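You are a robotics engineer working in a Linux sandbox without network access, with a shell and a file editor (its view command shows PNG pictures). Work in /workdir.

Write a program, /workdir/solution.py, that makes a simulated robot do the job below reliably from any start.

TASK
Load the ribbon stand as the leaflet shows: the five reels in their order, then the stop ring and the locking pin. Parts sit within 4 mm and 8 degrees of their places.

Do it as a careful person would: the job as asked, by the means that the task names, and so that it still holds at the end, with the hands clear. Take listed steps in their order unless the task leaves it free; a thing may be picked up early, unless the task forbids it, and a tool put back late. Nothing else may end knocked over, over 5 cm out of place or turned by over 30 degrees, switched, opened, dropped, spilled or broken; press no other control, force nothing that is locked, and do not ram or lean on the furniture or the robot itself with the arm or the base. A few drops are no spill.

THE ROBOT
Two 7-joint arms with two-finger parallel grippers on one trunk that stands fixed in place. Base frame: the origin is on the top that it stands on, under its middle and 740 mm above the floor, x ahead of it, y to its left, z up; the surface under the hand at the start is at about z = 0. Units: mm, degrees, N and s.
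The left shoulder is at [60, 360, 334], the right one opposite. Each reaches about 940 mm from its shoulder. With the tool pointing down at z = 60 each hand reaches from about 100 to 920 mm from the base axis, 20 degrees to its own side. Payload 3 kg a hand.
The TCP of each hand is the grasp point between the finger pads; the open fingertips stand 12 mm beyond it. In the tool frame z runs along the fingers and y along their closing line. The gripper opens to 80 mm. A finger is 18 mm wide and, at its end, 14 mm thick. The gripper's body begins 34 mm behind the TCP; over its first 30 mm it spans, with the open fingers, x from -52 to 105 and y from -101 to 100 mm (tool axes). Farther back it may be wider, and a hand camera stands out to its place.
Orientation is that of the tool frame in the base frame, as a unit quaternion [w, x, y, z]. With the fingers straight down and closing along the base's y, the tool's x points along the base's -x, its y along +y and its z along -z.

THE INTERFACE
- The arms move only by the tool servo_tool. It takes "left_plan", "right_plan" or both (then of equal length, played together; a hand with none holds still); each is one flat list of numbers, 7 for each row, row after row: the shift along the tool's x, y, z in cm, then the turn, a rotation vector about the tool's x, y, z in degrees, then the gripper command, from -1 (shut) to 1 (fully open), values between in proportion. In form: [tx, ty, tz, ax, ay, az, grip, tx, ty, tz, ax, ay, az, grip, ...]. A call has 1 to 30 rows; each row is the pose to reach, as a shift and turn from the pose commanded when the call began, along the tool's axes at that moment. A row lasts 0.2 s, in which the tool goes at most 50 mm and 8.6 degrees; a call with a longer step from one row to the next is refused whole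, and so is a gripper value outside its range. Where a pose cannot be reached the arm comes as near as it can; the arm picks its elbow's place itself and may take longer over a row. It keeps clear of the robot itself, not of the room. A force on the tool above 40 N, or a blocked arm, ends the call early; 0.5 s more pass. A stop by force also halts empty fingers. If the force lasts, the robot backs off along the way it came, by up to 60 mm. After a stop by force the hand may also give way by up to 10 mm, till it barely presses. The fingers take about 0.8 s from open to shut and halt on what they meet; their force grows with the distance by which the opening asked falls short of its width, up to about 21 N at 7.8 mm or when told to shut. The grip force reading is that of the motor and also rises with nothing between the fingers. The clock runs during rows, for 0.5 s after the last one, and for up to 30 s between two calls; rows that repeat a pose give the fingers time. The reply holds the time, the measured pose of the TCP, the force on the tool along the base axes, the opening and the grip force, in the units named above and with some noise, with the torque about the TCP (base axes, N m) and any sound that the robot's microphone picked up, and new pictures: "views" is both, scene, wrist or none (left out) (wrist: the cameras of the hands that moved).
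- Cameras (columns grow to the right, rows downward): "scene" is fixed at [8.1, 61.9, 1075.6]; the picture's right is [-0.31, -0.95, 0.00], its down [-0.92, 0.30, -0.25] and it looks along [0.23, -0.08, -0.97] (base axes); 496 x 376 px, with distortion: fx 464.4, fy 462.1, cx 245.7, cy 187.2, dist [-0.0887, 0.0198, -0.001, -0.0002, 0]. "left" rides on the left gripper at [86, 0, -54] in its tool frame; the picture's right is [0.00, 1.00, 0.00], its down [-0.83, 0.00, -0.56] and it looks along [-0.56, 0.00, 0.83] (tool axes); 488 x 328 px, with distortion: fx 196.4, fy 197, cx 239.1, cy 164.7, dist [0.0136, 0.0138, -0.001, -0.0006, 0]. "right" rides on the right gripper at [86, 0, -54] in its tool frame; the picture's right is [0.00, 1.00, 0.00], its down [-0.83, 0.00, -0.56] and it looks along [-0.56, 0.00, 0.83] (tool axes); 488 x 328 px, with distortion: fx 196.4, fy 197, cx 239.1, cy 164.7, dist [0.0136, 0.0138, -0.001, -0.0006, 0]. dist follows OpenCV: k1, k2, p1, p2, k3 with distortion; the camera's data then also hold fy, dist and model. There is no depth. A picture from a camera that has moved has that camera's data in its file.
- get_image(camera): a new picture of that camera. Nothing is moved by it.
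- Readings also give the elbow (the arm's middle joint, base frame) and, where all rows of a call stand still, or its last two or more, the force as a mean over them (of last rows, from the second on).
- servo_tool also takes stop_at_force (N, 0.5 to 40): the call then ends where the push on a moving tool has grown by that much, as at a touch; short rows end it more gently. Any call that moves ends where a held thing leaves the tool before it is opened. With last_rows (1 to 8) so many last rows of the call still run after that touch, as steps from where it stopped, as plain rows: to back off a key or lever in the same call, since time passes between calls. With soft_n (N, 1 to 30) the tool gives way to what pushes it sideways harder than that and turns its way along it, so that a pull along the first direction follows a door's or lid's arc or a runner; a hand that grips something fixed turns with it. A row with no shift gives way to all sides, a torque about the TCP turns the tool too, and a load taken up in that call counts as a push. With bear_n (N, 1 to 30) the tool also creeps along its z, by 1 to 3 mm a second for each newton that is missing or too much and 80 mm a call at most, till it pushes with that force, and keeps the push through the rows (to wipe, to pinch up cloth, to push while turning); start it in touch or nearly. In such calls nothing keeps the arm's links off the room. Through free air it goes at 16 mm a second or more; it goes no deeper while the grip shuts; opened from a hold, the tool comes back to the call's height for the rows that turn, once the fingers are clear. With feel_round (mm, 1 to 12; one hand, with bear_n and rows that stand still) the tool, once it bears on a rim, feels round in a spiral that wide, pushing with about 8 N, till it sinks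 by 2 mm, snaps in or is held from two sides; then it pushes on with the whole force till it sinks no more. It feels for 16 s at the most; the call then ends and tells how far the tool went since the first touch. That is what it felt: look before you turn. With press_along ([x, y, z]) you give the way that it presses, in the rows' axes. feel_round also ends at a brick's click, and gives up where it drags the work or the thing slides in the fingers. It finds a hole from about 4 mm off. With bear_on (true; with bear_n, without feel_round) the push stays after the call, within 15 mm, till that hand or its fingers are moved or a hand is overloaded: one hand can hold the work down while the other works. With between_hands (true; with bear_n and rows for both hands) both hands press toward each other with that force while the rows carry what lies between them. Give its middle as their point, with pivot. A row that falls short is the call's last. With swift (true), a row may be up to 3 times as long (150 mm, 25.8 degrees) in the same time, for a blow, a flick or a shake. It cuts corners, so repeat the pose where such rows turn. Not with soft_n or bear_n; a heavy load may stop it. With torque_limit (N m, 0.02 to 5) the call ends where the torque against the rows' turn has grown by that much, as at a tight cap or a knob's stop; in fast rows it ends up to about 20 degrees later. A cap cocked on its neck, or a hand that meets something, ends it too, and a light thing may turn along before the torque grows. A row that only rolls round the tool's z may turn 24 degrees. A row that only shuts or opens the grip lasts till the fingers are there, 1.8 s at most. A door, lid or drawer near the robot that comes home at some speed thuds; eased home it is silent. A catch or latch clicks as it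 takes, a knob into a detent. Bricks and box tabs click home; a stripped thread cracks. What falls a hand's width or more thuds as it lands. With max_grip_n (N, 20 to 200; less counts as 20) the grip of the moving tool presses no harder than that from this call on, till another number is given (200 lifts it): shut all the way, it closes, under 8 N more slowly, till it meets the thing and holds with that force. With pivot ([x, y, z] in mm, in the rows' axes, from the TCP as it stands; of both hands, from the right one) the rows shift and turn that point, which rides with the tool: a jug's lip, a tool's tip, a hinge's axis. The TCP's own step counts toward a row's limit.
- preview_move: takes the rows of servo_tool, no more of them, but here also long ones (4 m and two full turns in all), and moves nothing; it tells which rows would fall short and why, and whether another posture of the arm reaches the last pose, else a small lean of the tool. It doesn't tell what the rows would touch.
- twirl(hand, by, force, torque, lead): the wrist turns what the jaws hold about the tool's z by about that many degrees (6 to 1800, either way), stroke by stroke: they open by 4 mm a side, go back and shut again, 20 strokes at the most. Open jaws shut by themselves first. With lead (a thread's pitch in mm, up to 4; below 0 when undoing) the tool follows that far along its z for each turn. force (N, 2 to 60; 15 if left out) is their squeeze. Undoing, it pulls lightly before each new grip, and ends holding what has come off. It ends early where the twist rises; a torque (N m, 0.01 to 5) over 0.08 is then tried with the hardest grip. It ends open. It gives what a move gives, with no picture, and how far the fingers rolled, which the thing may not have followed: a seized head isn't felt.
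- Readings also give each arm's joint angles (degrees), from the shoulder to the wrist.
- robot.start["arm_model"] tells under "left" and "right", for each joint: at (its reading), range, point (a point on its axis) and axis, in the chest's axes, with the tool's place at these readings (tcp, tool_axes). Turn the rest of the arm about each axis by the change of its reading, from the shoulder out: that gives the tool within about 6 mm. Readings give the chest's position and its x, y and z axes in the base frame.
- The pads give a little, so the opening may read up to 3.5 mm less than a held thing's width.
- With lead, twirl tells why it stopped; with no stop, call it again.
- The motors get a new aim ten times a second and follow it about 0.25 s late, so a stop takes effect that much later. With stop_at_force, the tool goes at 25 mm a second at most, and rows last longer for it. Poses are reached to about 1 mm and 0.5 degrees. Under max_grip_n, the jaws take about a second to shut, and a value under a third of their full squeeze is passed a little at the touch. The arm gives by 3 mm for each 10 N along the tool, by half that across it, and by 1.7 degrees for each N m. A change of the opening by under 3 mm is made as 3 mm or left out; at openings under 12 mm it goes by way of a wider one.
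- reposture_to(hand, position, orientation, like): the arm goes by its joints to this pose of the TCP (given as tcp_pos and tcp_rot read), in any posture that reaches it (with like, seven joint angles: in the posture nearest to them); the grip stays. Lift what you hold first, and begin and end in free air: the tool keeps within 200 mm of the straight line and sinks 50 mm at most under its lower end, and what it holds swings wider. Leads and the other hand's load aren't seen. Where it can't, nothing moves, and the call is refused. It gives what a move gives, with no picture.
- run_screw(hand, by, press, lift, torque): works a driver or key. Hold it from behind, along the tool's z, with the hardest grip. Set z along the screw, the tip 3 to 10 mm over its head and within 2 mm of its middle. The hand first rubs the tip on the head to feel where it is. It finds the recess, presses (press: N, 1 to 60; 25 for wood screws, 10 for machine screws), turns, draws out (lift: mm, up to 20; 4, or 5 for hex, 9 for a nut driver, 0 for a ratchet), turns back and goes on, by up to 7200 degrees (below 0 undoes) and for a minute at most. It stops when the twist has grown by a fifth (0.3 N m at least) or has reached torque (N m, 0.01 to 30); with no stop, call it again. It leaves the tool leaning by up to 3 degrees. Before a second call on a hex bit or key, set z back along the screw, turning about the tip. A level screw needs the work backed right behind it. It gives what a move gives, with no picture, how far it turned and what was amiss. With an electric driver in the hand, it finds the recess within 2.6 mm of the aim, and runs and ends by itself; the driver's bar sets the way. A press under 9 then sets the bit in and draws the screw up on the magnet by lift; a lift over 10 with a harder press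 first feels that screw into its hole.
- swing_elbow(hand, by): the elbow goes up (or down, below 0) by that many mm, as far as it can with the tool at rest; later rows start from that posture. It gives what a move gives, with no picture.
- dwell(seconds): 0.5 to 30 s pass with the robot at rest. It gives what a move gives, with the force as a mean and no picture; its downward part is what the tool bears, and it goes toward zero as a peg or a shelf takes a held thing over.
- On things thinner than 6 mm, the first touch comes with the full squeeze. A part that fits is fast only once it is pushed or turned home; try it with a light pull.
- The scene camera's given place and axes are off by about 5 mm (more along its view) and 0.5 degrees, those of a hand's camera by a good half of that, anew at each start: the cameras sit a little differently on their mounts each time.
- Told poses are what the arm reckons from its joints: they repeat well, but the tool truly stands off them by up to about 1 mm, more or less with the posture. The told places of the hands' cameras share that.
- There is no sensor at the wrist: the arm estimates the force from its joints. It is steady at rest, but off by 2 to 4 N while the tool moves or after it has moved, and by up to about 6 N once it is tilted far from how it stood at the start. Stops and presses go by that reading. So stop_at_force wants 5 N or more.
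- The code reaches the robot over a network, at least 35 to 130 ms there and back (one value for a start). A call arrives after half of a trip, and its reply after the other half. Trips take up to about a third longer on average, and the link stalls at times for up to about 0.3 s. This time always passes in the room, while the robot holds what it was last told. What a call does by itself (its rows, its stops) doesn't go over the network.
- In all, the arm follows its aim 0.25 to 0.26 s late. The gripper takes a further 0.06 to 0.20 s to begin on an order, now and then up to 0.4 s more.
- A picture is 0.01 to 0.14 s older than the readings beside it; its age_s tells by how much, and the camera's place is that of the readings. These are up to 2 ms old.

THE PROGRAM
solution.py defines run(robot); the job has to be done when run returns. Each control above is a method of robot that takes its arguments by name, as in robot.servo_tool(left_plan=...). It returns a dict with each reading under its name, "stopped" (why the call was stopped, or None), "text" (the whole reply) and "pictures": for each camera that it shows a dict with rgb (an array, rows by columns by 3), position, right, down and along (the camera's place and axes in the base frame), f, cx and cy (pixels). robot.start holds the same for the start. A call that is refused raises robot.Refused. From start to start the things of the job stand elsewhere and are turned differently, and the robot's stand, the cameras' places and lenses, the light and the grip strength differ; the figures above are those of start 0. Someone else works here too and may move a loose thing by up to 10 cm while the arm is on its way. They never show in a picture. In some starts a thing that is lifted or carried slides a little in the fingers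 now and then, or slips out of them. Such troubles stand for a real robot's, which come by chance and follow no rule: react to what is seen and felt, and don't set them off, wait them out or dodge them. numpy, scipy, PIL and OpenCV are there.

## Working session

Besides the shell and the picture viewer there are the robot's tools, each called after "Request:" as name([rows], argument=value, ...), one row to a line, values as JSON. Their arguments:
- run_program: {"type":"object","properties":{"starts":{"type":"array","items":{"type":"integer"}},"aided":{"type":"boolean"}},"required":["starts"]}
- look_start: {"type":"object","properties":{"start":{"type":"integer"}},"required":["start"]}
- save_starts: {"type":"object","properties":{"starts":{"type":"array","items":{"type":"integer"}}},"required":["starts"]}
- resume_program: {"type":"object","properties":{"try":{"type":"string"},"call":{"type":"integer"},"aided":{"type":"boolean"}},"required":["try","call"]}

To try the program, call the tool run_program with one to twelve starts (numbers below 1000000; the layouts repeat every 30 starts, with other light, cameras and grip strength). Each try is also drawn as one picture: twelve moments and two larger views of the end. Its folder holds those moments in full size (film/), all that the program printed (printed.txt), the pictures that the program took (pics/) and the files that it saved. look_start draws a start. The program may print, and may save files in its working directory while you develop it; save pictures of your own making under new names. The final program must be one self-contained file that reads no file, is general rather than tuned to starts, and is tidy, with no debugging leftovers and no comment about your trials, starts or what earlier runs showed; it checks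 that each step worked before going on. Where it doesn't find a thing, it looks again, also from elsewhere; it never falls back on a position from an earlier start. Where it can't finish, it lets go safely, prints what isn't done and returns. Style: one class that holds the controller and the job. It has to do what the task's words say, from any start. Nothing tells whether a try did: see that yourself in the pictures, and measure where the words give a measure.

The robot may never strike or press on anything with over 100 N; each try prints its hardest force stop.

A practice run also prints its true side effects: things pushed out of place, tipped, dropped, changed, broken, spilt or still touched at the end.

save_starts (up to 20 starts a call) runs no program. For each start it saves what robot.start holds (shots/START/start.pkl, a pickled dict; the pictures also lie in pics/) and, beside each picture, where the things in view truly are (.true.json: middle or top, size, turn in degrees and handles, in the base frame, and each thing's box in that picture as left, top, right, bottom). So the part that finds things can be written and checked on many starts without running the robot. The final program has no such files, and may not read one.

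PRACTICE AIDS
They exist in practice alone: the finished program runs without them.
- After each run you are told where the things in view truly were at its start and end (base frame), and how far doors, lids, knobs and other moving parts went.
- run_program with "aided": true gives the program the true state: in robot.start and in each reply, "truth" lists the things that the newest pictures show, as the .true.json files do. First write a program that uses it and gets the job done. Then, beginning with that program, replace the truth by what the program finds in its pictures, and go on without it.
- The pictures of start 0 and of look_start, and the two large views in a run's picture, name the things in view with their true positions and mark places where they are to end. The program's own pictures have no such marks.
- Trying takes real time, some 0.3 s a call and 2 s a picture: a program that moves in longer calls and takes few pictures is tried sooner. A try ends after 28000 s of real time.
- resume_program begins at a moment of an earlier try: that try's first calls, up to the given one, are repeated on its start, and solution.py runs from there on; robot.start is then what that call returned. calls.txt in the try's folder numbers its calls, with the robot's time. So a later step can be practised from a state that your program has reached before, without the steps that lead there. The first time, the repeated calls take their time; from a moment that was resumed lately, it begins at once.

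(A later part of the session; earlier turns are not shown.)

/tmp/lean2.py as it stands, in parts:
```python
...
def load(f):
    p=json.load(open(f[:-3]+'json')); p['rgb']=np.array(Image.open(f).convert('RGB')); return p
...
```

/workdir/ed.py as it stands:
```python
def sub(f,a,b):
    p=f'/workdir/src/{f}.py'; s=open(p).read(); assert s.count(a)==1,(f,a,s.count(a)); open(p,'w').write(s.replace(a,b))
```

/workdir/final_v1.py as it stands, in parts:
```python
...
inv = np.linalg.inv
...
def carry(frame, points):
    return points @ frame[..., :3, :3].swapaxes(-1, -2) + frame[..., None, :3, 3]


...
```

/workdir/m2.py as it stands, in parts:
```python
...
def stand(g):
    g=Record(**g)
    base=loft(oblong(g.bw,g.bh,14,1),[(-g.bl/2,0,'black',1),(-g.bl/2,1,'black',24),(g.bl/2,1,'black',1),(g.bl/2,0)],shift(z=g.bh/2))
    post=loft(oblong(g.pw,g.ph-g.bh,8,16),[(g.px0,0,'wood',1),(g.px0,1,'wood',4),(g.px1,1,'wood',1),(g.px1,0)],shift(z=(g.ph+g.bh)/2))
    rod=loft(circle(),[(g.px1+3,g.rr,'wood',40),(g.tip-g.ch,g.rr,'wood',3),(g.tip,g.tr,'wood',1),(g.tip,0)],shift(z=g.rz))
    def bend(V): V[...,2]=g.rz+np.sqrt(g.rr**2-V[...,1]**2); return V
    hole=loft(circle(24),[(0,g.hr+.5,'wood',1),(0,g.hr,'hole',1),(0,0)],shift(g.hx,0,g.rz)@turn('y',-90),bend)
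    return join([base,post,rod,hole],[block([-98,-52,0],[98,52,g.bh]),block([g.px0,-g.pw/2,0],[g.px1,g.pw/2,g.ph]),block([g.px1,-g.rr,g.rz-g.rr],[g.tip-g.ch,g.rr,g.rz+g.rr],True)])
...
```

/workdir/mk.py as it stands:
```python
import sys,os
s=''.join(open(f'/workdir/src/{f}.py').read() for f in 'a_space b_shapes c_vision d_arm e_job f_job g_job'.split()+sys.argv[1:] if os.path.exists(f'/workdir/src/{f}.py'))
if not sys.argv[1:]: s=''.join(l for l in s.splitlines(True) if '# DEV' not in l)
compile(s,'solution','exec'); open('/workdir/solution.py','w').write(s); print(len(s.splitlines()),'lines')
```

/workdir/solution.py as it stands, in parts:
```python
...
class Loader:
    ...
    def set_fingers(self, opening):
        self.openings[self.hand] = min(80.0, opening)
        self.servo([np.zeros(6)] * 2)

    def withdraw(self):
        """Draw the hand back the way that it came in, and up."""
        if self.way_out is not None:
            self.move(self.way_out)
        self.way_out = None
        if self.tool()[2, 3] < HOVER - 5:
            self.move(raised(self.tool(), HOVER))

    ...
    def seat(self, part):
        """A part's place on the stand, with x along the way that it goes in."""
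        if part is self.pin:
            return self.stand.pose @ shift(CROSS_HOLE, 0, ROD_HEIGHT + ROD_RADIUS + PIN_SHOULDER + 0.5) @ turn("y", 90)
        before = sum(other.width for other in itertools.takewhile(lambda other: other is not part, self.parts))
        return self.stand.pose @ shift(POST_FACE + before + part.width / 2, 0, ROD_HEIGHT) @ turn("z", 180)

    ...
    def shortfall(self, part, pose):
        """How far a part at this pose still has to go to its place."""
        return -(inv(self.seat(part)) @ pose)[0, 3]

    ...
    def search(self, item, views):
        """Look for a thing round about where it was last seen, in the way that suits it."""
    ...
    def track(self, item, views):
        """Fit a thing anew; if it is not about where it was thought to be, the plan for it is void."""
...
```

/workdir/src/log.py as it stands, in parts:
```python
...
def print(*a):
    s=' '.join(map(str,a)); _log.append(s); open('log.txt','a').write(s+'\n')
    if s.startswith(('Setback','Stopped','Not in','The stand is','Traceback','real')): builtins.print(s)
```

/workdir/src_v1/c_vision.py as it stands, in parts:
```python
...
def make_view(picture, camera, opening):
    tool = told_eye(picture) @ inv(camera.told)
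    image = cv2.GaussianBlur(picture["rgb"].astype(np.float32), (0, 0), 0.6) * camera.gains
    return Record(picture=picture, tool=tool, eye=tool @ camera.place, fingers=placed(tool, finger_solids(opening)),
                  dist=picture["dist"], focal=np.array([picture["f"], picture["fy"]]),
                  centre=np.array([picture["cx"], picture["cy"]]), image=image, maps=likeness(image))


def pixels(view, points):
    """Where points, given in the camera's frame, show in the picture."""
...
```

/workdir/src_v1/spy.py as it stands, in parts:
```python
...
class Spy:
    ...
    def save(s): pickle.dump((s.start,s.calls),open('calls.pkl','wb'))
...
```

View /workdir/runs/056_start157/film.png

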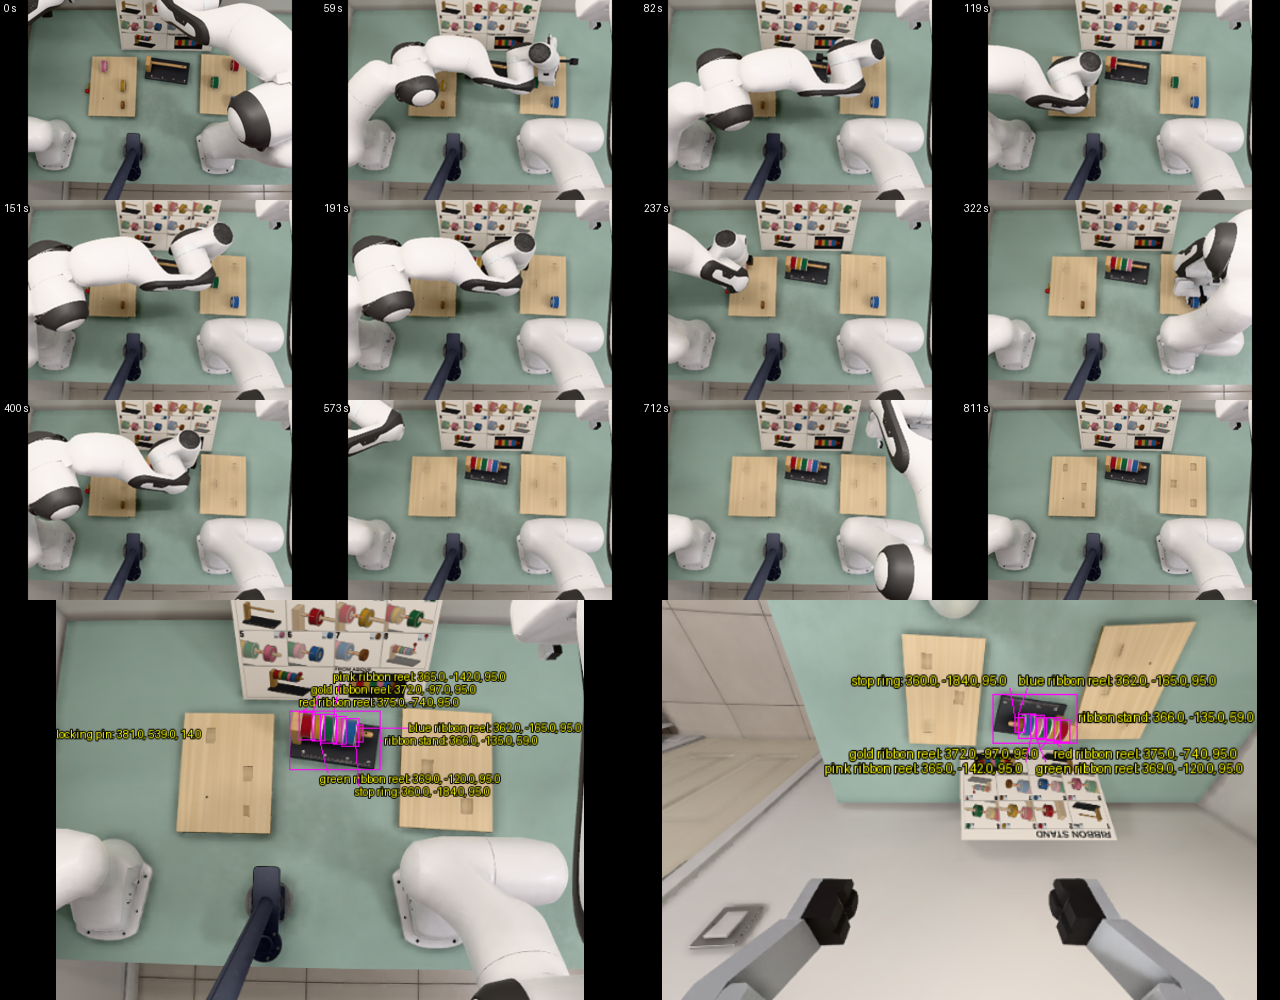

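```bash
cd /workdir; sed -n 124,148p src/f_job.py; sed -n 76,134p src/c_vision.py; sed -n 228,244p src/c_vision.py; python3 - <<'E'
import pickle,numpy as np,cv2,sys
sys.path.insert(0,'.')
import final_v1 as S
from PIL import Image,ImageDraw
start,calls=pickle.load(open('runs/056_start157/calls.pkl','rb'))
pics=[(i,kw['camera'],r['pictures'][kw['camera']]) for i,(n,kw,r) in enumerate(calls,1) if n=='get_image' and kw['camera']=='left'][1:7]
W=Image.new('RGB',(488*3,328*2+240))
for k,(i,c,p) in enumerate(pics):
    v=S.make_view(p,S.Record(told=np.eye(4),place=np.eye(4),gains=np.ones(3,np.float32)),80)
    u=S.pixels(v,S.carry(S.inv(v.eye),np.array([[381.,539,14]])))[0]
    m=Image.fromarray(p['rgb']); W.paste(m.crop((int(u[0])-20,int(u[1])-20,int(u[0])+20,int(u[1])+20)).resize((240,240),Image.BICUBIC),(k*244,656))
    ImageDraw.Draw(m).ellipse((u[0]-14,u[1]-14,u[0]+14,u[1]+14),outline='yellow'); W.paste(m,(k%3*488,k//3*328)); print(i,u)
W.save('/tmp/s157.png')
E
```

```text
    def overlook(self, hand, viewpoints):
        """Views of the table from high above."""
        views = []
        for x, y, yaw in viewpoints:
            _, joints = self.posture_for(hand, [shift(x, y, 380) @ turn("z", 180 + yaw) @ turn("y", -28) @ DOWN])
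            if joints is not None:
                self.travel(hand, joints)
                if not self.load and self.width() < 75:
                    self.set_fingers(80.0)
                views.append(self.look())
        camera = self.cameras[hand]
        if views and camera.place is camera.told:
            calibrate(camera, views, self.width())
            views = [make_view(view.picture, camera, self.width()) for view in views]
        return views

    def survey(self):
        """Look over the table, each time from other places, and find everything anew."""
        viewpoints = next(self.viewpoints)
        hands = [self.hand] if self.load else sorted(HANDS, key=lambda hand: hand != self.hand)
        views = [view for hand in hands for view in self.overlook(hand, viewpoints[hand])]
        if not views:
            raise RuntimeError("the table could not be looked over")
        self.take_stock(views)

def evidence(view, item):
    """For each colour a map of how each pixel speaks for (1) or against (-1) a thing's face of that colour."""
    maps = view.maps - view.maps[TABLE]
    if item.colour <= BROWN:
        maps[:BRASS] = 1.6 * view.maps[:BRASS] - 0.6
        maps[WHITE] = -(view.maps[item.colour] + view.maps[TABLE]) / 3
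    return maps


def agreement(item, poses, sights, count=300):
    """For each pose: the pixels that agree with the model less those that don't, and all that it shows in."""
    spots = item.spots[:count]
    normals = item.areas[spots] / norm(item.areas[spots], axis=1, keepdims=True)
    agree, area = np.zeros((2, len(poses)))
    for view, maps, depths in sights:
        to_camera = inv(view.eye) @ poses
        points = carry(to_camera, item.centres[spots])
        (votes, depth), shown = sample(view, (maps, depths), item.colours[spots], points)
        facing = np.maximum(0, -np.sum(normals @ to_camera[:, :3, :3].swapaxes(1, 2) * points, -1))
        cover = facing / np.maximum(points[..., 2], 15) ** 3 * (shown & (points[..., 2] < depth + 2))
        cover *= view.focal[0] ** 2 * item.surface / count
        agree += np.sum(cover * votes, 1)
        area += np.sum(cover, 1)
    return agree, area


def borne_out(item, pose, sights):
    (agree,), (area,) = agreement(item, pose[None], sights)
    return agree > 0.12 * area + 30


def climb(seeds, worth, spread, rounds, chance):
    """Improve the best of the seed poses by ever smaller random steps; returns the best pose reached."""
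    poses, worths = seeds, worth(seeds, 80)
    for keep, size in zip(np.geomspace(24, 1, rounds).round().astype(int), np.geomspace(1, 0.07, rounds)):
        poses = poses[np.argsort(-worths)[:keep]]
        steps = chance.normal(size=(len(poses), max(16, 200 // len(poses)), 6)) * spread * size
        steps[:, 0] = 0
        trials = poses[:, None] @ nudge(steps)
        values = worth(trials.reshape(-1, 4, 4), 120 if size > 0.3 else 300).reshape(steps.shape[:2])
        poses, worths = trials[np.arange(len(poses)), values.argmax(1)], values.max(1)
    return poses[worths.argmax()]


def seeds_in(item, sights, heights, chance):
    """Level poses, headed at random, that put a thing about where pixels of its colour are."""
    points = []
    for view, maps, depths in sights:
        rows, columns = np.nonzero((maps[item.colour] > 0.3) & (depths > 0))
        if len(rows):
            chosen = chance.integers(len(rows), size=1600 // len(sights))
            rays = rays_through(view, np.c_[columns[chosen], rows[chosen]])
            reach = (chance.uniform(*heights, len(rays)) - view.eye[2, 3]) / np.minimum(rays[:, 2], -0.01)
            points.append(view.eye[:3, 3] + rays * reach[:, None])
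    points = np.concatenate(points or [np.zeros((0, 3))])
    points[:, :2] += chance.normal(0, 0.25 * item.radius if item.is_part else 0, (len(points), 2))
    return nudge(np.c_[points, np.zeros((len(points), 2)), chance.uniform(-180, 180, len(points))])


def ground_map(views, colour, points):
    """How well each point has a colour, in the view that shows it best."""
    found = [sample(view, [view.maps[colour]], None, carry(inv(view.eye), points)) for view in views]
    return np.max([values * shown for (values,), shown in found], 0)


def table_ends(views):
    """How far the table top reaches: to the right, to the left and ahead."""
    ahead, across = np.arange(100, 1000, 10.0), np.arange(-1000, 1001, 10.0)
    top = ground_map(views, TABLE, np.dstack(np.meshgrid(ahead, across, [0.0], indexing="ij")))
    top = cv2.medianBlur(top.astype(np.float32), 3) > 0.5
    columns, rows = across[top[:40].mean(0) > 0.5], ahead[top.mean(1) > 0.15]
    if not len(columns) or not len(rows):
        raise RuntimeError("the table top was not seen")
    return columns.min(), columns.max(), rows.max()


9 [280.71383005 119.70772687]
11 [432.74713322 246.01842578]
25 [278.39526983 243.94746227]
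27 [350.61332348  47.95358329]
29 [306.53253535 179.84279557]
31 [415.99445417 179.89772158]
```

View /tmp/s157.png

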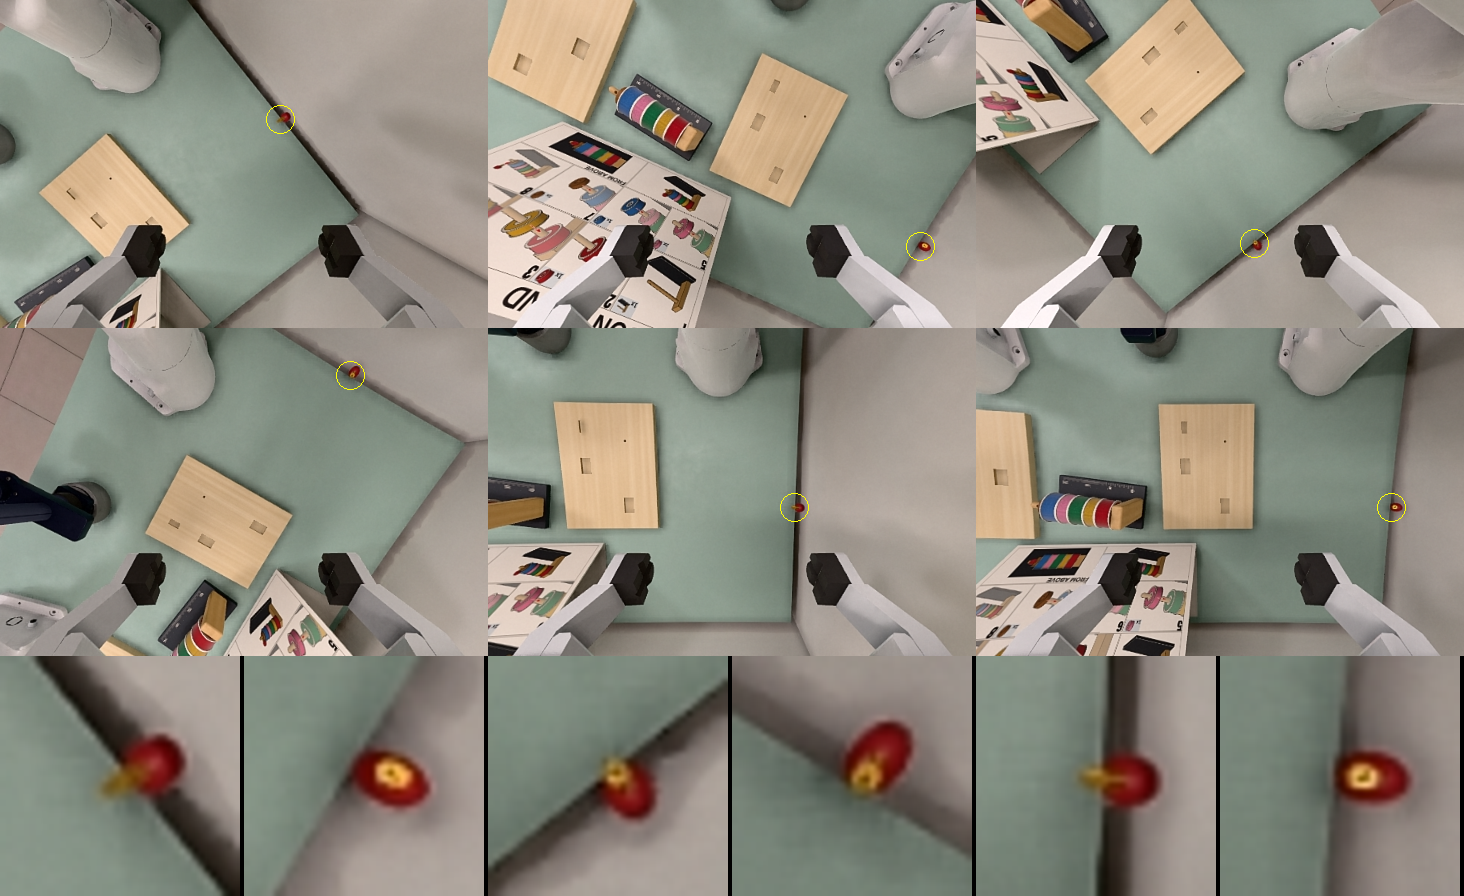

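Request:
resume_program(try="033_start128", call=308, aided=true)

```text
start 128: the program ran to its end; ended at 694 s after 22 calls; force stops 0; side effects: none; picture: runs/057_start128/film.png
truly, at the start (base frame, mm): ribbon stand middle [301.0, -107.0, 59.0], turned 158.0 degrees; red ribbon reel middle [434.0, -370.0, 39.0], turned -174.0 degrees; gold ribbon reel middle [330.0, 125.0, 39.0], turned -173.0 degrees; green ribbon reel middle [339.0, -290.0, 39.0], turned -174.0 degrees; pink ribbon reel middle [408.0, 225.0, 39.0], turned -173.0 degrees; blue ribbon reel middle [265.0, -389.0, 39.0], turned -174.0 degrees; stop ring middle [246.0, 114.0, 30.0], turned -173.0 degrees; locking pin middle [317.0, -27.0, 10.0], turned 89.0 degrees; stand leaflet middle [609.0, -74.0, 133.0], turned -91.0 degrees; parts board middle [329.0, 175.0, 8.0], turned -83.0 degrees
truly, at the end (base frame, mm): ribbon stand middle [302.0, -107.0, 59.0], turned 158.0 degrees; red ribbon reel middle [359.0, -130.0, 95.0], turned 68.0 degrees; gold ribbon reel middle [338.0, -121.0, 95.0], turned -112.0 degrees; green ribbon reel middle [316.0, -113.0, 95.0], turned -112.0 degrees; pink ribbon reel middle [295.0, -104.0, 95.0], turned -112.0 degrees; blue ribbon reel middle [274.0, -95.0, 95.0], turned -112.0 degrees; stop ring middle [256.0, -88.0, 95.0], turned -123.0 degrees; locking pin middle [242.0, -83.0, 114.0], turned 76.0 degrees
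The stand is loaded.
real tilt of pin 0
real 22 cpu 3 calls 22 pics 5
```

Request:
resume_program(try="033_start123", call=306, aided=true)

```text
start 123: the program ran to its end; ended at 616 s after 21 calls; force stops 0; side effects: none; picture: runs/058_start123/film.png
truly, at the start (base frame, mm): ribbon stand middle [323.0, -116.0, 59.0], turned -155.0 degrees; red ribbon reel middle [388.0, -410.0, 39.0], turned 180.0 degrees; gold ribbon reel middle [275.0, 55.0, 39.0], turned 177.0 degrees; green ribbon reel middle [303.0, -320.0, 39.0], turned 180.0 degrees; pink ribbon reel middle [369.0, 140.0, 39.0], turned 177.0 degrees; blue ribbon reel middle [218.0, -410.0, 39.0], turned 180.0 degrees; locking pin middle [285.0, 278.0, 10.0], turned -61.0 degrees; stand leaflet middle [559.0, -96.0, 133.0], turned -91.0 degrees; parts board middle [303.0, -365.0, 8.0], turned -90.0 degrees; parts board middle [282.0, 105.0, 8.0], turned -93.0 degrees
truly, at the end (base frame, mm): ribbon stand middle [323.0, -116.0, 59.0], turned -155.0 degrees; red ribbon reel middle [379.0, -90.0, 95.0], turned -65.0 degrees; gold ribbon reel middle [359.0, -100.0, 95.0], turned -64.0 degrees; green ribbon reel middle [338.0, -109.0, 95.0], turned 115.0 degrees; pink ribbon reel middle [317.0, -119.0, 95.0], turned -65.0 degrees; blue ribbon reel middle [296.0, -129.0, 95.0], turned -65.0 degrees; stop ring middle [279.0, -137.0, 95.0], turned -65.0 degrees; locking pin middle [265.0, -143.0, 114.0], turned -58.0 degrees
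The stand is loaded.
real tilt of pin 0
real 19 cpu 2 calls 21 pics 5
```

Request:
resume_program(try="031_start120", call=286, aided=true)

```text
start 120: the program ran to its end; ended at 636 s after 57 calls; force stops 0; side effects: none; picture: runs/059_start120/film.png
truly, at the start (base frame, mm): ribbon stand middle [373.0, -66.0, 59.0], turned 35.0 degrees; red ribbon reel middle [445.0, -362.0, 39.0], turned -180.0 degrees; gold ribbon reel middle [335.0, 110.0, 39.0], turned 180.0 degrees; green ribbon reel middle [359.0, -273.0, 39.0], turned -180.0 degrees; pink ribbon reel middle [425.0, 200.0, 39.0], turned 180.0 degrees; blue ribbon reel middle [275.0, -364.0, 39.0], turned -180.0 degrees; stop ring middle [250.0, 110.0, 30.0], turned 180.0 degrees; locking pin middle [447.0, 275.0, 10.0], turned -90.0 degrees; stand leaflet middle [615.0, -80.0, 133.0], turned -90.0 degrees; parts board middle [359.0, -318.0, 8.0], turned -90.0 degrees; parts board middle [340.0, 160.0, 8.0], turned -90.0 degrees
truly, at the end (base frame, mm): ribbon stand middle [373.0, -65.0, 59.0], turned 35.0 degrees; red ribbon reel middle [322.0, -101.0, 95.0], turned -55.0 degrees; gold ribbon reel middle [341.0, -88.0, 95.0], turned -55.0 degrees; green ribbon reel middle [360.0, -75.0, 95.0], turned 125.0 degrees; pink ribbon reel middle [379.0, -61.0, 95.0], turned 125.0 degrees; blue ribbon reel middle [398.0, -48.0, 95.0], turned 125.0 degrees; stop ring middle [413.0, -37.0, 95.0], turned -55.0 degrees; locking pin middle [426.0, -29.0, 114.0], turned 102.0 degrees
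The stand is loaded.
real tilt of pin 0
real 68 cpu 4 calls 57 pics 9
```

Request:
resume_program(try="031_start109", call=295, aided=true)

```text
start 109: the program ran to its end; ended at 580 s after 37 calls; force stops 0; side effects: none; picture: runs/060_start109/film.png
truly, at the start (base frame, mm): ribbon stand middle [257.0, -136.0, 59.0], turned 152.0 degrees; red ribbon reel middle [435.0, -420.0, 39.0], turned 176.0 degrees; gold ribbon reel middle [331.0, 53.0, 39.0], turned -171.0 degrees; green ribbon reel middle [357.0, -324.0, 39.0], turned 176.0 degrees; pink ribbon reel middle [406.0, 156.0, 39.0], turned -171.0 degrees; blue ribbon reel middle [266.0, -407.0, 39.0], turned 176.0 degrees; stop ring middle [247.0, 40.0, 30.0], turned -171.0 degrees; locking pin middle [481.0, 103.0, 10.0], turned 170.0 degrees; stand leaflet middle [615.0, -130.0, 133.0], turned -90.0 degrees; parts board middle [354.0, -369.0, 8.0], turned -94.0 degrees; parts board middle [329.0, 103.0, 8.0], turned -81.0 degrees
truly, at the end (base frame, mm): ribbon stand middle [257.0, -137.0, 59.0], turned 152.0 degrees; red ribbon reel middle [311.0, -166.0, 95.0], turned -118.0 degrees; gold ribbon reel middle [291.0, -155.0, 95.0], turned -118.0 degrees; green ribbon reel middle [271.0, -144.0, 95.0], turned -118.0 degrees; pink ribbon reel middle [251.0, -133.0, 95.0], turned -118.0 degrees; blue ribbon reel middle [230.0, -122.0, 95.0], turned 62.0 degrees; stop ring middle [214.0, -113.0, 95.0], turned -118.0 degrees; locking pin middle [200.0, -106.0, 114.0], turned -57.0 degrees
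Setback: the locking pin has moved.
The stand is loaded.
real tilt of pin 0
real 32 cpu 5 calls 37 pics 9
```

Request:
resume_program(try="031_start97", call=322, aided=true)

```text
start 97: the program ran to its end; ended at 691 s after 24 calls; force stops 0; side effects: none; picture: runs/061_start97/film.png
truly, at the start (base frame, mm): ribbon stand middle [367.0, -135.0, 59.0], turned -98.0 degrees; red ribbon reel middle [389.0, -439.0, 39.0], turned 178.0 degrees; gold ribbon reel middle [285.0, 60.0, 39.0], turned 180.0 degrees; green ribbon reel middle [308.0, -346.0, 39.0], turned 178.0 degrees; pink ribbon reel middle [375.0, 150.0, 39.0], turned 180.0 degrees; blue ribbon reel middle [219.0, -432.0, 39.0], turned 178.0 degrees; stop ring middle [200.0, 60.0, 30.0], turned -180.0 degrees; locking pin middle [277.0, 227.0, 10.0], turned -96.0 degrees; stand leaflet middle [565.0, -130.0, 133.0], turned -90.0 degrees; parts board middle [290.0, 110.0, 8.0], turned -90.0 degrees
truly, at the end (base frame, mm): ribbon stand middle [367.0, -135.0, 59.0], turned -98.0 degrees; red ribbon reel middle [375.0, -74.0, 95.0], turned 172.0 degrees; gold ribbon reel middle [372.0, -97.0, 95.0], turned 172.0 degrees; green ribbon reel middle [369.0, -120.0, 95.0], turned -8.0 degrees; pink ribbon reel middle [366.0, -142.0, 95.0], turned -8.0 degrees; blue ribbon reel middle [363.0, -165.0, 95.0], turned -8.0 degrees; stop ring middle [360.0, -184.0, 95.0], turned -8.0 degrees; locking pin middle [358.0, -199.0, 114.0], turned 104.0 degrees
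The stand is loaded.
real tilt of pin 0
real 22 cpu 3 calls 24 pics 5
```

```bash
cd /workdir; for d in $(ls -d runs/05[7-9]* runs/06*); do echo == $d; grep -v "furn\|fingers 2[24]\|fingers 36" $d/log.txt | head -30 | cut -c1-190; done
```

```text
== runs/057_start128
[0] t664 push_home locking pin
   [5] rod locking pin n1 share 0.93 ratio 0.83 area 799 [0.93, 0.91, 662.0, 669.0] seat[-0.8  3.4  0.8  0.  -0.2 -6.5] ERR[-1.4  0.2  1.3] tilt 6.4/6
[5] t674 right_pin
   [12] fingers 20.0 -> 19.9 force [-0.2 -0.2  2.5]
[16] t687 push_home locking pin
   [19] rod locking pin n1 share 0.95 ratio 0.83 area 769 [0.95, 0.97, 635.0, 636.0] seat[-0.8  0.3  0.7  0.  -0.3 -0. ] ERR[-1.9  0.5  1.3] tilt 0.3/0
[19] t690 clear_away
The stand is loaded.
real tilt of pin 0
real 22 cpu 3 calls 22 pics 5
== runs/058_start123
[0] t589 push_home locking pin
   [5] rod locking pin n1 share 0.97 ratio 0.83 area 713 [0.97, 0.75, 589.0, 612.0] seat[-0.3 -3.4  0.4 -0.  -0.3  6.3] ERR[-0.4  0.2  0.7] tilt 6.2/7
[5] t597 right_pin
   [11] fingers 20.0 -> 20.0 force [-0.5 -0.8 -1.1]
[15] t609 push_home locking pin
   [18] rod locking pin n1 share 0.94 ratio 0.79 area 707 [0.94, 0.77, 558.0, 614.0] seat[-0.6 -0.3  0.4 -0.   0.  -0. ] ERR[-0.5 -0.3  1. ] tilt 0.1/0
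[18] t611 clear_away
The stand is loaded.
real tilt of pin 0
real 19 cpu 2 calls 21 pics 5
== runs/059_start120
[0] t549 push_home locking pin
   [7] rod locking pin n1 share 0.95 ratio 0.88 area 627 [0.95, 1.0, 555.0, 556.0] seat[ 0.4 -3.5 -0.5 -0.  -0.1  4.7] ERR[-0.5 -1.1  0. ] tilt 4.5/6
[7] t560 right_pin
   [14] fingers 20.0 -> 19.5 force [0.2 0.3 1.6]
[18] t573 push_home locking pin
   [24] rod locking pin n1 share 0.94 ratio 0.81 area 784 [0.84, 0.94, 648.0, 636.0] seat[-3.8 -2.   3.  -0.1  0.6  3.9] ERR[3.3 1.1 4.7] tilt 3.8/4
   [25] fingers 0.0 -> 0.0 force [-1.1 -0.1  1.2]
   [28] glide STOP left [-0.2 -0.4 -3.2] force [ 0.1 -0.9 -0.2]
[30] t593 push_home locking pin
   [34] rod locking pin n1 share 0.93 ratio 0.87 area 694 [0.93, 0.82, 605.0, 615.0] seat[ 1.9 -2.2  0.4  0.  -1.9  3.1] ERR[ 0.2 -0.1 -0.9] tilt 3.4/4
[34] t600 right_pin
   [44] fingers 20.0 -> 19.5 force [1.  0.7 0.5]
[48] t619 push_home locking pin
   [54] rod locking pin n1 share 0.88 ratio 0.88 area 761 [0.88, 0.85, 669.0, 667.0] seat[-1.6 -0.6  1.2  0.  -0.4  0.6] ERR[1.7 0.9 2.7] tilt 0.6/0
[54] t630 clear_away
The stand is loaded.
real tilt of pin 0
real 68 cpu 4 calls 57 pics 9
== runs/060_start109
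[0] t536 push_home locking pin
   [4] rod locking pin n1 share 0.88 ratio 0.88 area 801 [0.88, 0.81, 702.0, 705.0] seat[-2.2  3.4  2.   0.   0.  -6.7] ERR[-1.4  1.1  2.2] tilt 6.7/7
[4] t544 right_pin
   [10] fingers 20.0 -> 20.2 force [ 0.1 -0.5 -1.1]
[14] t557 push_home locking pin
   [17] rod locking pin n1 share 0.93 ratio 0.87 area 774 [0.93, 0.93, 671.0, 676.0] seat[-2.3 -3.8  1.9  0.  -0.3  7.1] ERR[-1.4  0.5  2.4] tilt 7.2/7
Setback: the locking pin has moved.
[17] t559 push_home locking pin
   [20] rod locking pin n1 share 0.94 ratio 0.88 area 775 [0.94, 0.94, 684.0, 681.0] seat[-2.3 -3.8  1.9  0.  -0.8  6.9] ERR[-1.5  0.7  2.2] tilt 7.0/7
[20] t561 right_pin
   [27] fingers 20.0 -> 20.2 force [-0.4 -1.5  1.6]
[31] t574 push_home locking pin
   [34] rod locking pin n1 share 0.95 ratio 0.88 area 763 [0.95, 0.98, 670.0, 668.0] seat[-2.3 -0.4  1.9  0.  -0.4  0.2] ERR[-1.2  0.9  2.2] tilt 0.6/0
[34] t576 clear_away
The stand is loaded.
real tilt of pin 0
real 32 cpu 5 calls 37 pics 9
== runs/061_start97
[0] t660 push_home locking pin
   [7] rod locking pin n1 share 0.96 ratio 0.86 area 679 [0.96, 0.96, 582.0, 569.0] seat[ 1.3 -3.3 -0.1 -0.  -0.2  4.9] ERR[-0.7  0.5 -0.6] tilt 4.7/6
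[7] t672 right_pin
   [14] fingers 20.0 -> 20.5 force [-0.1  0.5  1.3]
[18] t685 push_home locking pin
   [21] rod locking pin n1 share 0.91 ratio 0.88 area 656 [0.91, 0.89, 576.0, 587.0] seat[ 1.4 -0.1 -0.1  0.  -0.  -0.2] ERR[-0.7  0.3 -0.7] tilt 0.5/0
[21] t687 clear_away
The stand is loaded.
real tilt of pin 0
real 22 cpu 3 calls 24 pics 5
```

```bash
cd /workdir; cat > /tmp/pinfit.py <<'E'
import sys,glob,pickle,re,os,copy
sys.path.insert(0,'/workdir')
import numpy as np
import solution as S
class U(pickle.Unpickler):
    def find_class(s,m,n):
        try: return super().find_class(m,n)
        except Exception: return getattr(S,n)
PL=[(2,3,3,0,6,6),(2,3,0.7,0,2,6),(2,3,0.3,0,1,6)]
for d in sorted(glob.glob('/workdir/runs/03[1-9]*')+glob.glob('/workdir/runs/040*')+glob.glob('/workdir/runs/05[4-9]*')+glob.glob('/workdir/runs/06*')):
    if not os.path.exists(d+'/states.pkl') or not os.path.exists(d+'/log.txt'): continue
    log=open(d+'/log.txt').read().splitlines()
    idx=[i for i,l in enumerate(log) if 'push_home locking' in l]
    if not idx: continue
    try: states=U(open(d+'/states.pkl','rb')).load(); start,calls=U(open(d+'/calls.pkl','rb')).load()
    except Exception as e: print(d,e); continue
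    base=min(states) if int(os.path.basename(d)[:3])>50 else 0
    for i in idx:
        k=int(re.match(r'\[(\d+)\]',log[i]).group(1))
        l=next((l for l in log[i:i+6] if 'rod locking' in l),None)
        if l is None or 'REJ' in l or k+base not in states: continue
        c=int(re.search(r'\[(\d+)\]',l).group(1)); true=re.search(r'/(\d+)$',l)
        name,kw,rep=calls[c-1]
        if name!='get_image': continue
        L=S.Loader.__new__(S.Loader); vars(L).update(copy.deepcopy({a:b for a,b in states[k+base].items() if a!='overview'})); L.hand=kw['camera']
        v=S.make_view(rep['pictures'][L.hand],L.cameras[L.hand],22.)
        try: L.track(L.stand,[v])
        except RuntimeError as e: print(d,e); continue
        e=(S.inv(L.stand.pose)@v.eye)[:3,3]-[S.CROSS_HOLE,0,0]
        out='%s view %4.0f true %s'%(os.path.basename(d),np.degrees(np.arctan2(e[1],e[0])),true.group(1) if true else '-')
        for p in PL:
            S.LEANING=p; P=L.search(L.pin,[v])
            out+=' | '+('None' if P is None else 'short %4.1f side %4.1f sh %.2f'%(L.shortfall(L.pin,P),(S.inv(L.seat(L.pin))@P)[1,3],L.last[0]))
        print(out,flush=True)
E
timeout 570 python3 /tmp/pinfit.py 2>&1 | tee /tmp/pinfit.txt
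```

```text
031_start103 view   -3 true 0 | short  0.9 side  0.3 sh 0.83 | short  0.4 side  0.3 sh 0.85 | short  0.3 side  0.3 sh 0.85
031_start104 view    0 true 0 | short  1.3 side  0.4 sh 0.79 | short -0.1 side  0.5 sh 0.85 | short -0.9 side  0.6 sh 0.82
031_start107 view  178 true 0 | short -1.3 side -0.5 sh 0.88 | short -1.5 side -0.5 sh 0.91 | short -1.7 side -0.5 sh 0.93
031_start109 view  135 true 7 | short -1.0 side  3.3 sh 0.94 | short -0.8 side  3.4 sh 0.94 | short -0.6 side  3.5 sh 0.89
031_start111 view  -91 true 0 | short -0.7 side  0.1 sh 0.94 | short -0.8 side  0.1 sh 0.92 | short -1.0 side  0.3 sh 0.92
031_start112 view  179 true 0 | short -1.0 side  0.3 sh 0.88 | short -1.1 side  0.3 sh 0.88 | short -1.2 side  0.3 sh 0.88
031_start120 view  137 true 6 | short  0.4 side -3.3 sh 0.99 | short  0.1 side -3.4 sh 0.99 | short -0.3 side -3.7 sh 0.99
031_start93 view   88 true 6 | short -0.2 side -3.5 sh 0.96 | short -0.2 side -3.6 sh 0.96 | short -0.3 side -3.6 sh 0.97
031_start94 view -179 true 0 | short -2.2 side  0.1 sh 0.98 | short -1.8 side  0.1 sh 0.93 | short -1.5 side  0.1 sh 0.95
031_start96 view  -44 true 0 | short  1.1 side -0.5 sh 0.87 | short  0.5 side -0.2 sh 0.91 | short -0.1 side  0.2 sh 0.88
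031_start97 view -136 true 6 | short -2.3 side -2.2 sh 0.85 | short -2.1 side -2.3 sh 0.89 | short -2.0 side -2.4 sh 0.89
033_start123 view   -2 true 7 | short  0.9 side -3.5 sh 0.98 | short  0.2 side -3.4 sh 0.94 | short -0.1 side -3.4 sh 0.92
033_start124 view  -45 true 0 | short -0.5 side  0.2 sh 0.89 | short -0.6 side  0.2 sh 0.89 | short -0.6 side  0.2 sh 0.89
033_start126 view  -44 true 0 | short -1.0 side -0.0 sh 0.94 | short -0.6 side -0.3 sh 0.94 | short -0.3 side -0.4 sh 0.95
033_start127 view -179 true 0 | short -3.3 side -0.5 sh 0.87 | short -2.7 side -0.5 sh 0.82 | short -2.4 side -0.4 sh 0.83
033_start128 view  -90 true 6 | short -2.2 side  4.9 sh 1.00 | short -2.2 side  4.9 sh 1.00 | short -2.1 side  4.8 sh 1.00
033_start133 view    2 true 0 | short  0.0 side  0.5 sh 0.91 | short -0.0 side  0.5 sh 0.92 | short  0.0 side  0.5 sh 0.92
033_start134 view  -44 true 0 | short -1.0 side  0.5 sh 0.89 | short -0.7 side  0.4 sh 0.86 | short -0.2 side  0.1 sh 0.89
033_start137 view    2 true 0 | short  0.4 side  0.2 sh 0.97 | short  0.2 side  0.2 sh 0.97 | short -0.0 side  0.2 sh 0.94
033_start139 view  -47 true 0 | short -0.4 side  0.1 sh 0.91 | short -0.3 side  0.0 sh 0.92 | short -0.3 side -0.0 sh 0.89
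033_start141 view  179 true 0 | short -1.7 side -0.4 sh 0.86 | short -1.3 side -0.4 sh 0.86 | short -1.1 side -0.4 sh 1.00
033_start142 view  -44 true 0 | short -1.6 side  1.0 sh 0.93 | short -0.6 side  0.4 sh 0.94 | short -0.1 side  0.1 sh 0.89
033_start150 view  -88 true 0 | short -0.7 side  0.5 sh 0.88 | short -0.8 side  0.5 sh 0.88 | short -0.9 side  0.6 sh 0.89
040_start152 view   -1 true 0 | short  0.3 side -0.2 sh 0.89 | short  0.2 side -0.2 sh 0.91 | short  0.1 side -0.2 sh 0.92
040_start156 view  -46 true 0 | short  0.4 side -0.9 sh 0.89 | short  0.2 side -0.9 sh 0.91 | short -0.1 side -0.7 sh 0.91
040_start157 view   45 true 6 | short  0.1 side -2.9 sh 0.94 | short -0.1 side -3.0 sh 0.94 | short -0.3 side -3.1 sh 0.93
040_start163 view    0 true 7 | short -1.3 side  3.5 sh 0.83 | short -0.2 side  3.6 sh 0.80 | short  0.5 side  3.8 sh 0.79
040_start167 view    1 true 0 | short  0.5 side  0.1 sh 0.94 | short  0.5 side  0.1 sh 0.95 | short  0.5 side  0.1 sh 0.95
040_start169 view  -46 true 0 | short  0.0 side  0.2 sh 0.91 | short  0.2 side  0.1 sh 0.91 | short  0.3 side  0.0 sh 0.92
040_start170 view   45 true 6 | short -1.4 side -4.0 sh 0.90 | short -1.2 side -3.8 sh 0.91 | short -1.0 side -3.7 sh 0.90
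040_start171 view    2 true 0 | short  0.3 side  0.1 sh 0.95 | short -0.6 side  0.1 sh 0.98 | short -0.8 side  0.1 sh 0.97
040_start172 view  -92 true 0 | short -3.3 side  2.9 sh 0.89 | short -3.3 side  2.9 sh 0.91 | short -3.1 side  2.8 sh 0.89
040_start177 view    0 true 0 | short  1.4 side -0.1 sh 0.88 | short -0.4 side -0.3 sh 0.77 | short -0.6 side -0.2 sh 0.88
040_start180 view    0 true 0 | short  0.2 side  0.2 sh 0.91 | short -0.2 side  0.2 sh 0.86 | short -0.4 side  0.2 sh 0.91
054_start170 view -179 true 6 | short -4.0 side -3.5 sh 1.00 | short -2.2 side -3.3 sh 0.96 | short -1.6 side -3.3 sh 0.89
054_start170 view -180 true 0 | short -4.2 side  0.2 sh 0.91 | short -2.2 side  0.1 sh 0.93 | short -1.6 side  0.1 sh 0.89
055_start163 view    0 true 7 | short -0.6 side  3.7 sh 0.77 | short -0.2 side  3.7 sh 0.79 | short  0.4 side  3.8 sh 0.77
055_start163 view   -0 true 7 | short  0.7 side  3.7 sh 0.89 | short -0.1 side  3.6 sh 0.80 | short  0.1 side  3.6 sh 0.85
055_start163 view   -0 true 0 | short -0.2 side  0.6 sh 0.92 | short -0.0 side  0.6 sh 0.94 | short  0.2 side  0.6 sh 0.91
057_start128 view   -1 true 6 | short  0.7 side  3.4 sh 0.85 | short  0.2 side  3.4 sh 0.88 | short -0.2 side  3.4 sh 0.93
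057_start128 view   -1 true 0 | short  0.8 side  0.3 sh 0.95 | short  0.2 side  0.3 sh 0.95 | short -0.1 side  0.3 sh 0.94
058_start123 view   -3 true 7 | short  0.3 side -3.4 sh 0.97 | short -0.0 side -3.4 sh 0.94 | short -0.2 side -3.4 sh 0.95
058_start123 view   -2 true 0 | short  0.6 side -0.3 sh 0.94 | short  0.4 side -0.3 sh 0.94 | short -0.1 side -0.3 sh 0.91
059_start120 view -178 true 6 | short -0.4 side -3.5 sh 0.95 | short -0.7 side -3.5 sh 0.95 | short -1.0 side -3.5 sh 0.93
059_start120 view    0 true 4 | short  1.4 side -2.2 sh 0.84 | short  0.3 side -2.4 sh 0.84 | short -0.2 side -2.4 sh 0.81
059_start120 view -179 true 4 | short -1.9 side -2.2 sh 0.93 | short -1.6 side -2.2 sh 0.91 | short -1.4 side -2.2 sh 0.91
059_start120 view   -1 true 0 | short  1.6 side -0.6 sh 0.90 | short -0.2 side -0.9 sh 0.87 | short -0.3 side -0.9 sh 0.85
060_start109 view   -0 true 7 | short  2.3 side  3.4 sh 0.88 | short  0.4 side  3.3 sh 0.82 | short -0.1 side  3.3 sh 0.79
060_start109 view   -1 true 7 | short  2.3 side -3.8 sh 0.91 | short  0.7 side -3.7 sh 0.91 | short -0.0 side -3.6 sh 0.85
060_start109 view   -1 true 7 | short  2.2 side -3.7 sh 0.97 | short  0.7 side -3.6 sh 0.93 | short -0.4 side -3.4 sh 0.81
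060_start109 view   -0 true 0 | short  2.3 side -0.4 sh 0.95 | short  0.9 side -0.4 sh 0.93 | short  0.1 side -0.3 sh 0.88
061_start97 view  179 true 6 | short -1.3 side -3.3 sh 0.96 | short -1.4 side -3.3 sh 0.96 | short -1.5 side -3.3 sh 0.96
061_start97 view -180 true 0 | short -1.4 side -0.1 sh 0.91 | short -1.4 side -0.1 sh 0.91 | short -1.5 side -0.1 sh 0.91
```

```bash
cd /workdir; python3 - <<'E'
from ed import sub
sub('e_job',"(2, 3, 3, 0, 6, 6)","(2, 3, 0.4, 0, 1.5, 6)")
sub('g_job',"[1, 3]) > 2 and self.rightings < 3:","[1, 3]) > 1.6 and self.rightings < 4:")
sub('g_job','''            self.set_fingers(opening)
        self.withdraw()

    def push_home''','''            self.set_fingers(opening)
        self.pin.pose = self.seat(self.pin)
        self.withdraw()

    def push_home''')
sub('g_job','"""See whether a part on the rod is in its place; if it is not, push it there with the fingertips."""','"""See whether a part on the rod is in its place; if it is not, bring it there with the fingertips."""')
E
python3 mk.py; diff final_v1.py solution.py; python3 -m pyflakes solution.py 2>/dev/null; grep -n "truth\|pickle\|DEV\|open(" solution.py
```

```text
1533 lines
670a671
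> LOOSELY, SNUGLY = 36.0, 20.0            # openings with which they stand round the pin's head, and set it upright
676c677
< HELD, SLIDING, LEANING = (2, 0.3, 2, 0, 3, 1), (4, 0.7, 0.7, 0, 1.4, 1.4), (2, 3, 3, 0, 6, 6)
---
> HELD, SLIDING, LEANING = (2, 0.3, 2, 0, 3, 1), (4, 0.7, 0.7, 0, 1.4, 1.4), (2, 3, 0.4, 0, 1.5, 6)
707a709
>         self.rightings = 0          # how often the pin had to be set upright in its hole
979c981,982
<             tips = [(0, turn("x", roll) @ turn("y", -90) @ DOWN @ shift(z=-12)) for roll in range(0, 360, 45)]
---
>             tips = [(3 * abs(np.sin(np.radians(roll))), turn("x", roll) @ turn("y", -90) @ DOWN @ shift(z=-12))
>                     for roll in range(0, 360, 45)]      # its lean shows best from along the rod
987a991,996
>     def plan_righting(self):
>         """The best way to bring the open fingers down beside the pin's head, closing across the rod."""
>         grips = [(abs(pitch) / 20, shift(-4) @ turn("x", roll) @ turn("y", pitch - 90) @ DOWN)
>                  for roll in (0, 180) for pitch in (0, 15, -15, 30, -30)]
>         return self.plan_way_in(HANDS, self.pin, grips, LOOSELY, 26, 0)
> 
1392a1402,1420
>     def right_pin(self):
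>         """The pin has play in its hole and may lean to one side; closing fingers set it upright."""
>         self.rightings += 1
>         plan = self.plan_righting()
>         if plan.cost == np.inf:
>             raise RuntimeError("the leaning pin cannot be reached")
>         self.travel(plan.hand, plan.joints)
>         self.set_fingers(LOOSELY)
>         views = []
>         for short in (26, 0):
>             views.append(self.look())
>             self.track(self.stand, views)
>             self.move(self.tool_for(self.pin, plan.grip, short), TOUCH + 2)
>             self.way_out = self.tool_for(self.pin, plan.grip, 26)
>         for opening in (SNUGLY, SNUGLY + 4, LOOSELY):
>             self.set_fingers(opening)
>         self.pin.pose = self.seat(self.pin)
>         self.withdraw()
> 
1394c1422
<         """See whether a part on the rod is in its place; if it is not, push it there with the fingertips."""
---
>         """See whether a part on the rod is in its place; if it is not, bring it there with the fingertips."""
1404a1433,1434
>             if part is self.pin and abs((inv(self.seat(part)) @ part.pose)[1, 3]) > 1.6 and self.rightings < 4:
>                 return self.right_pin()
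```

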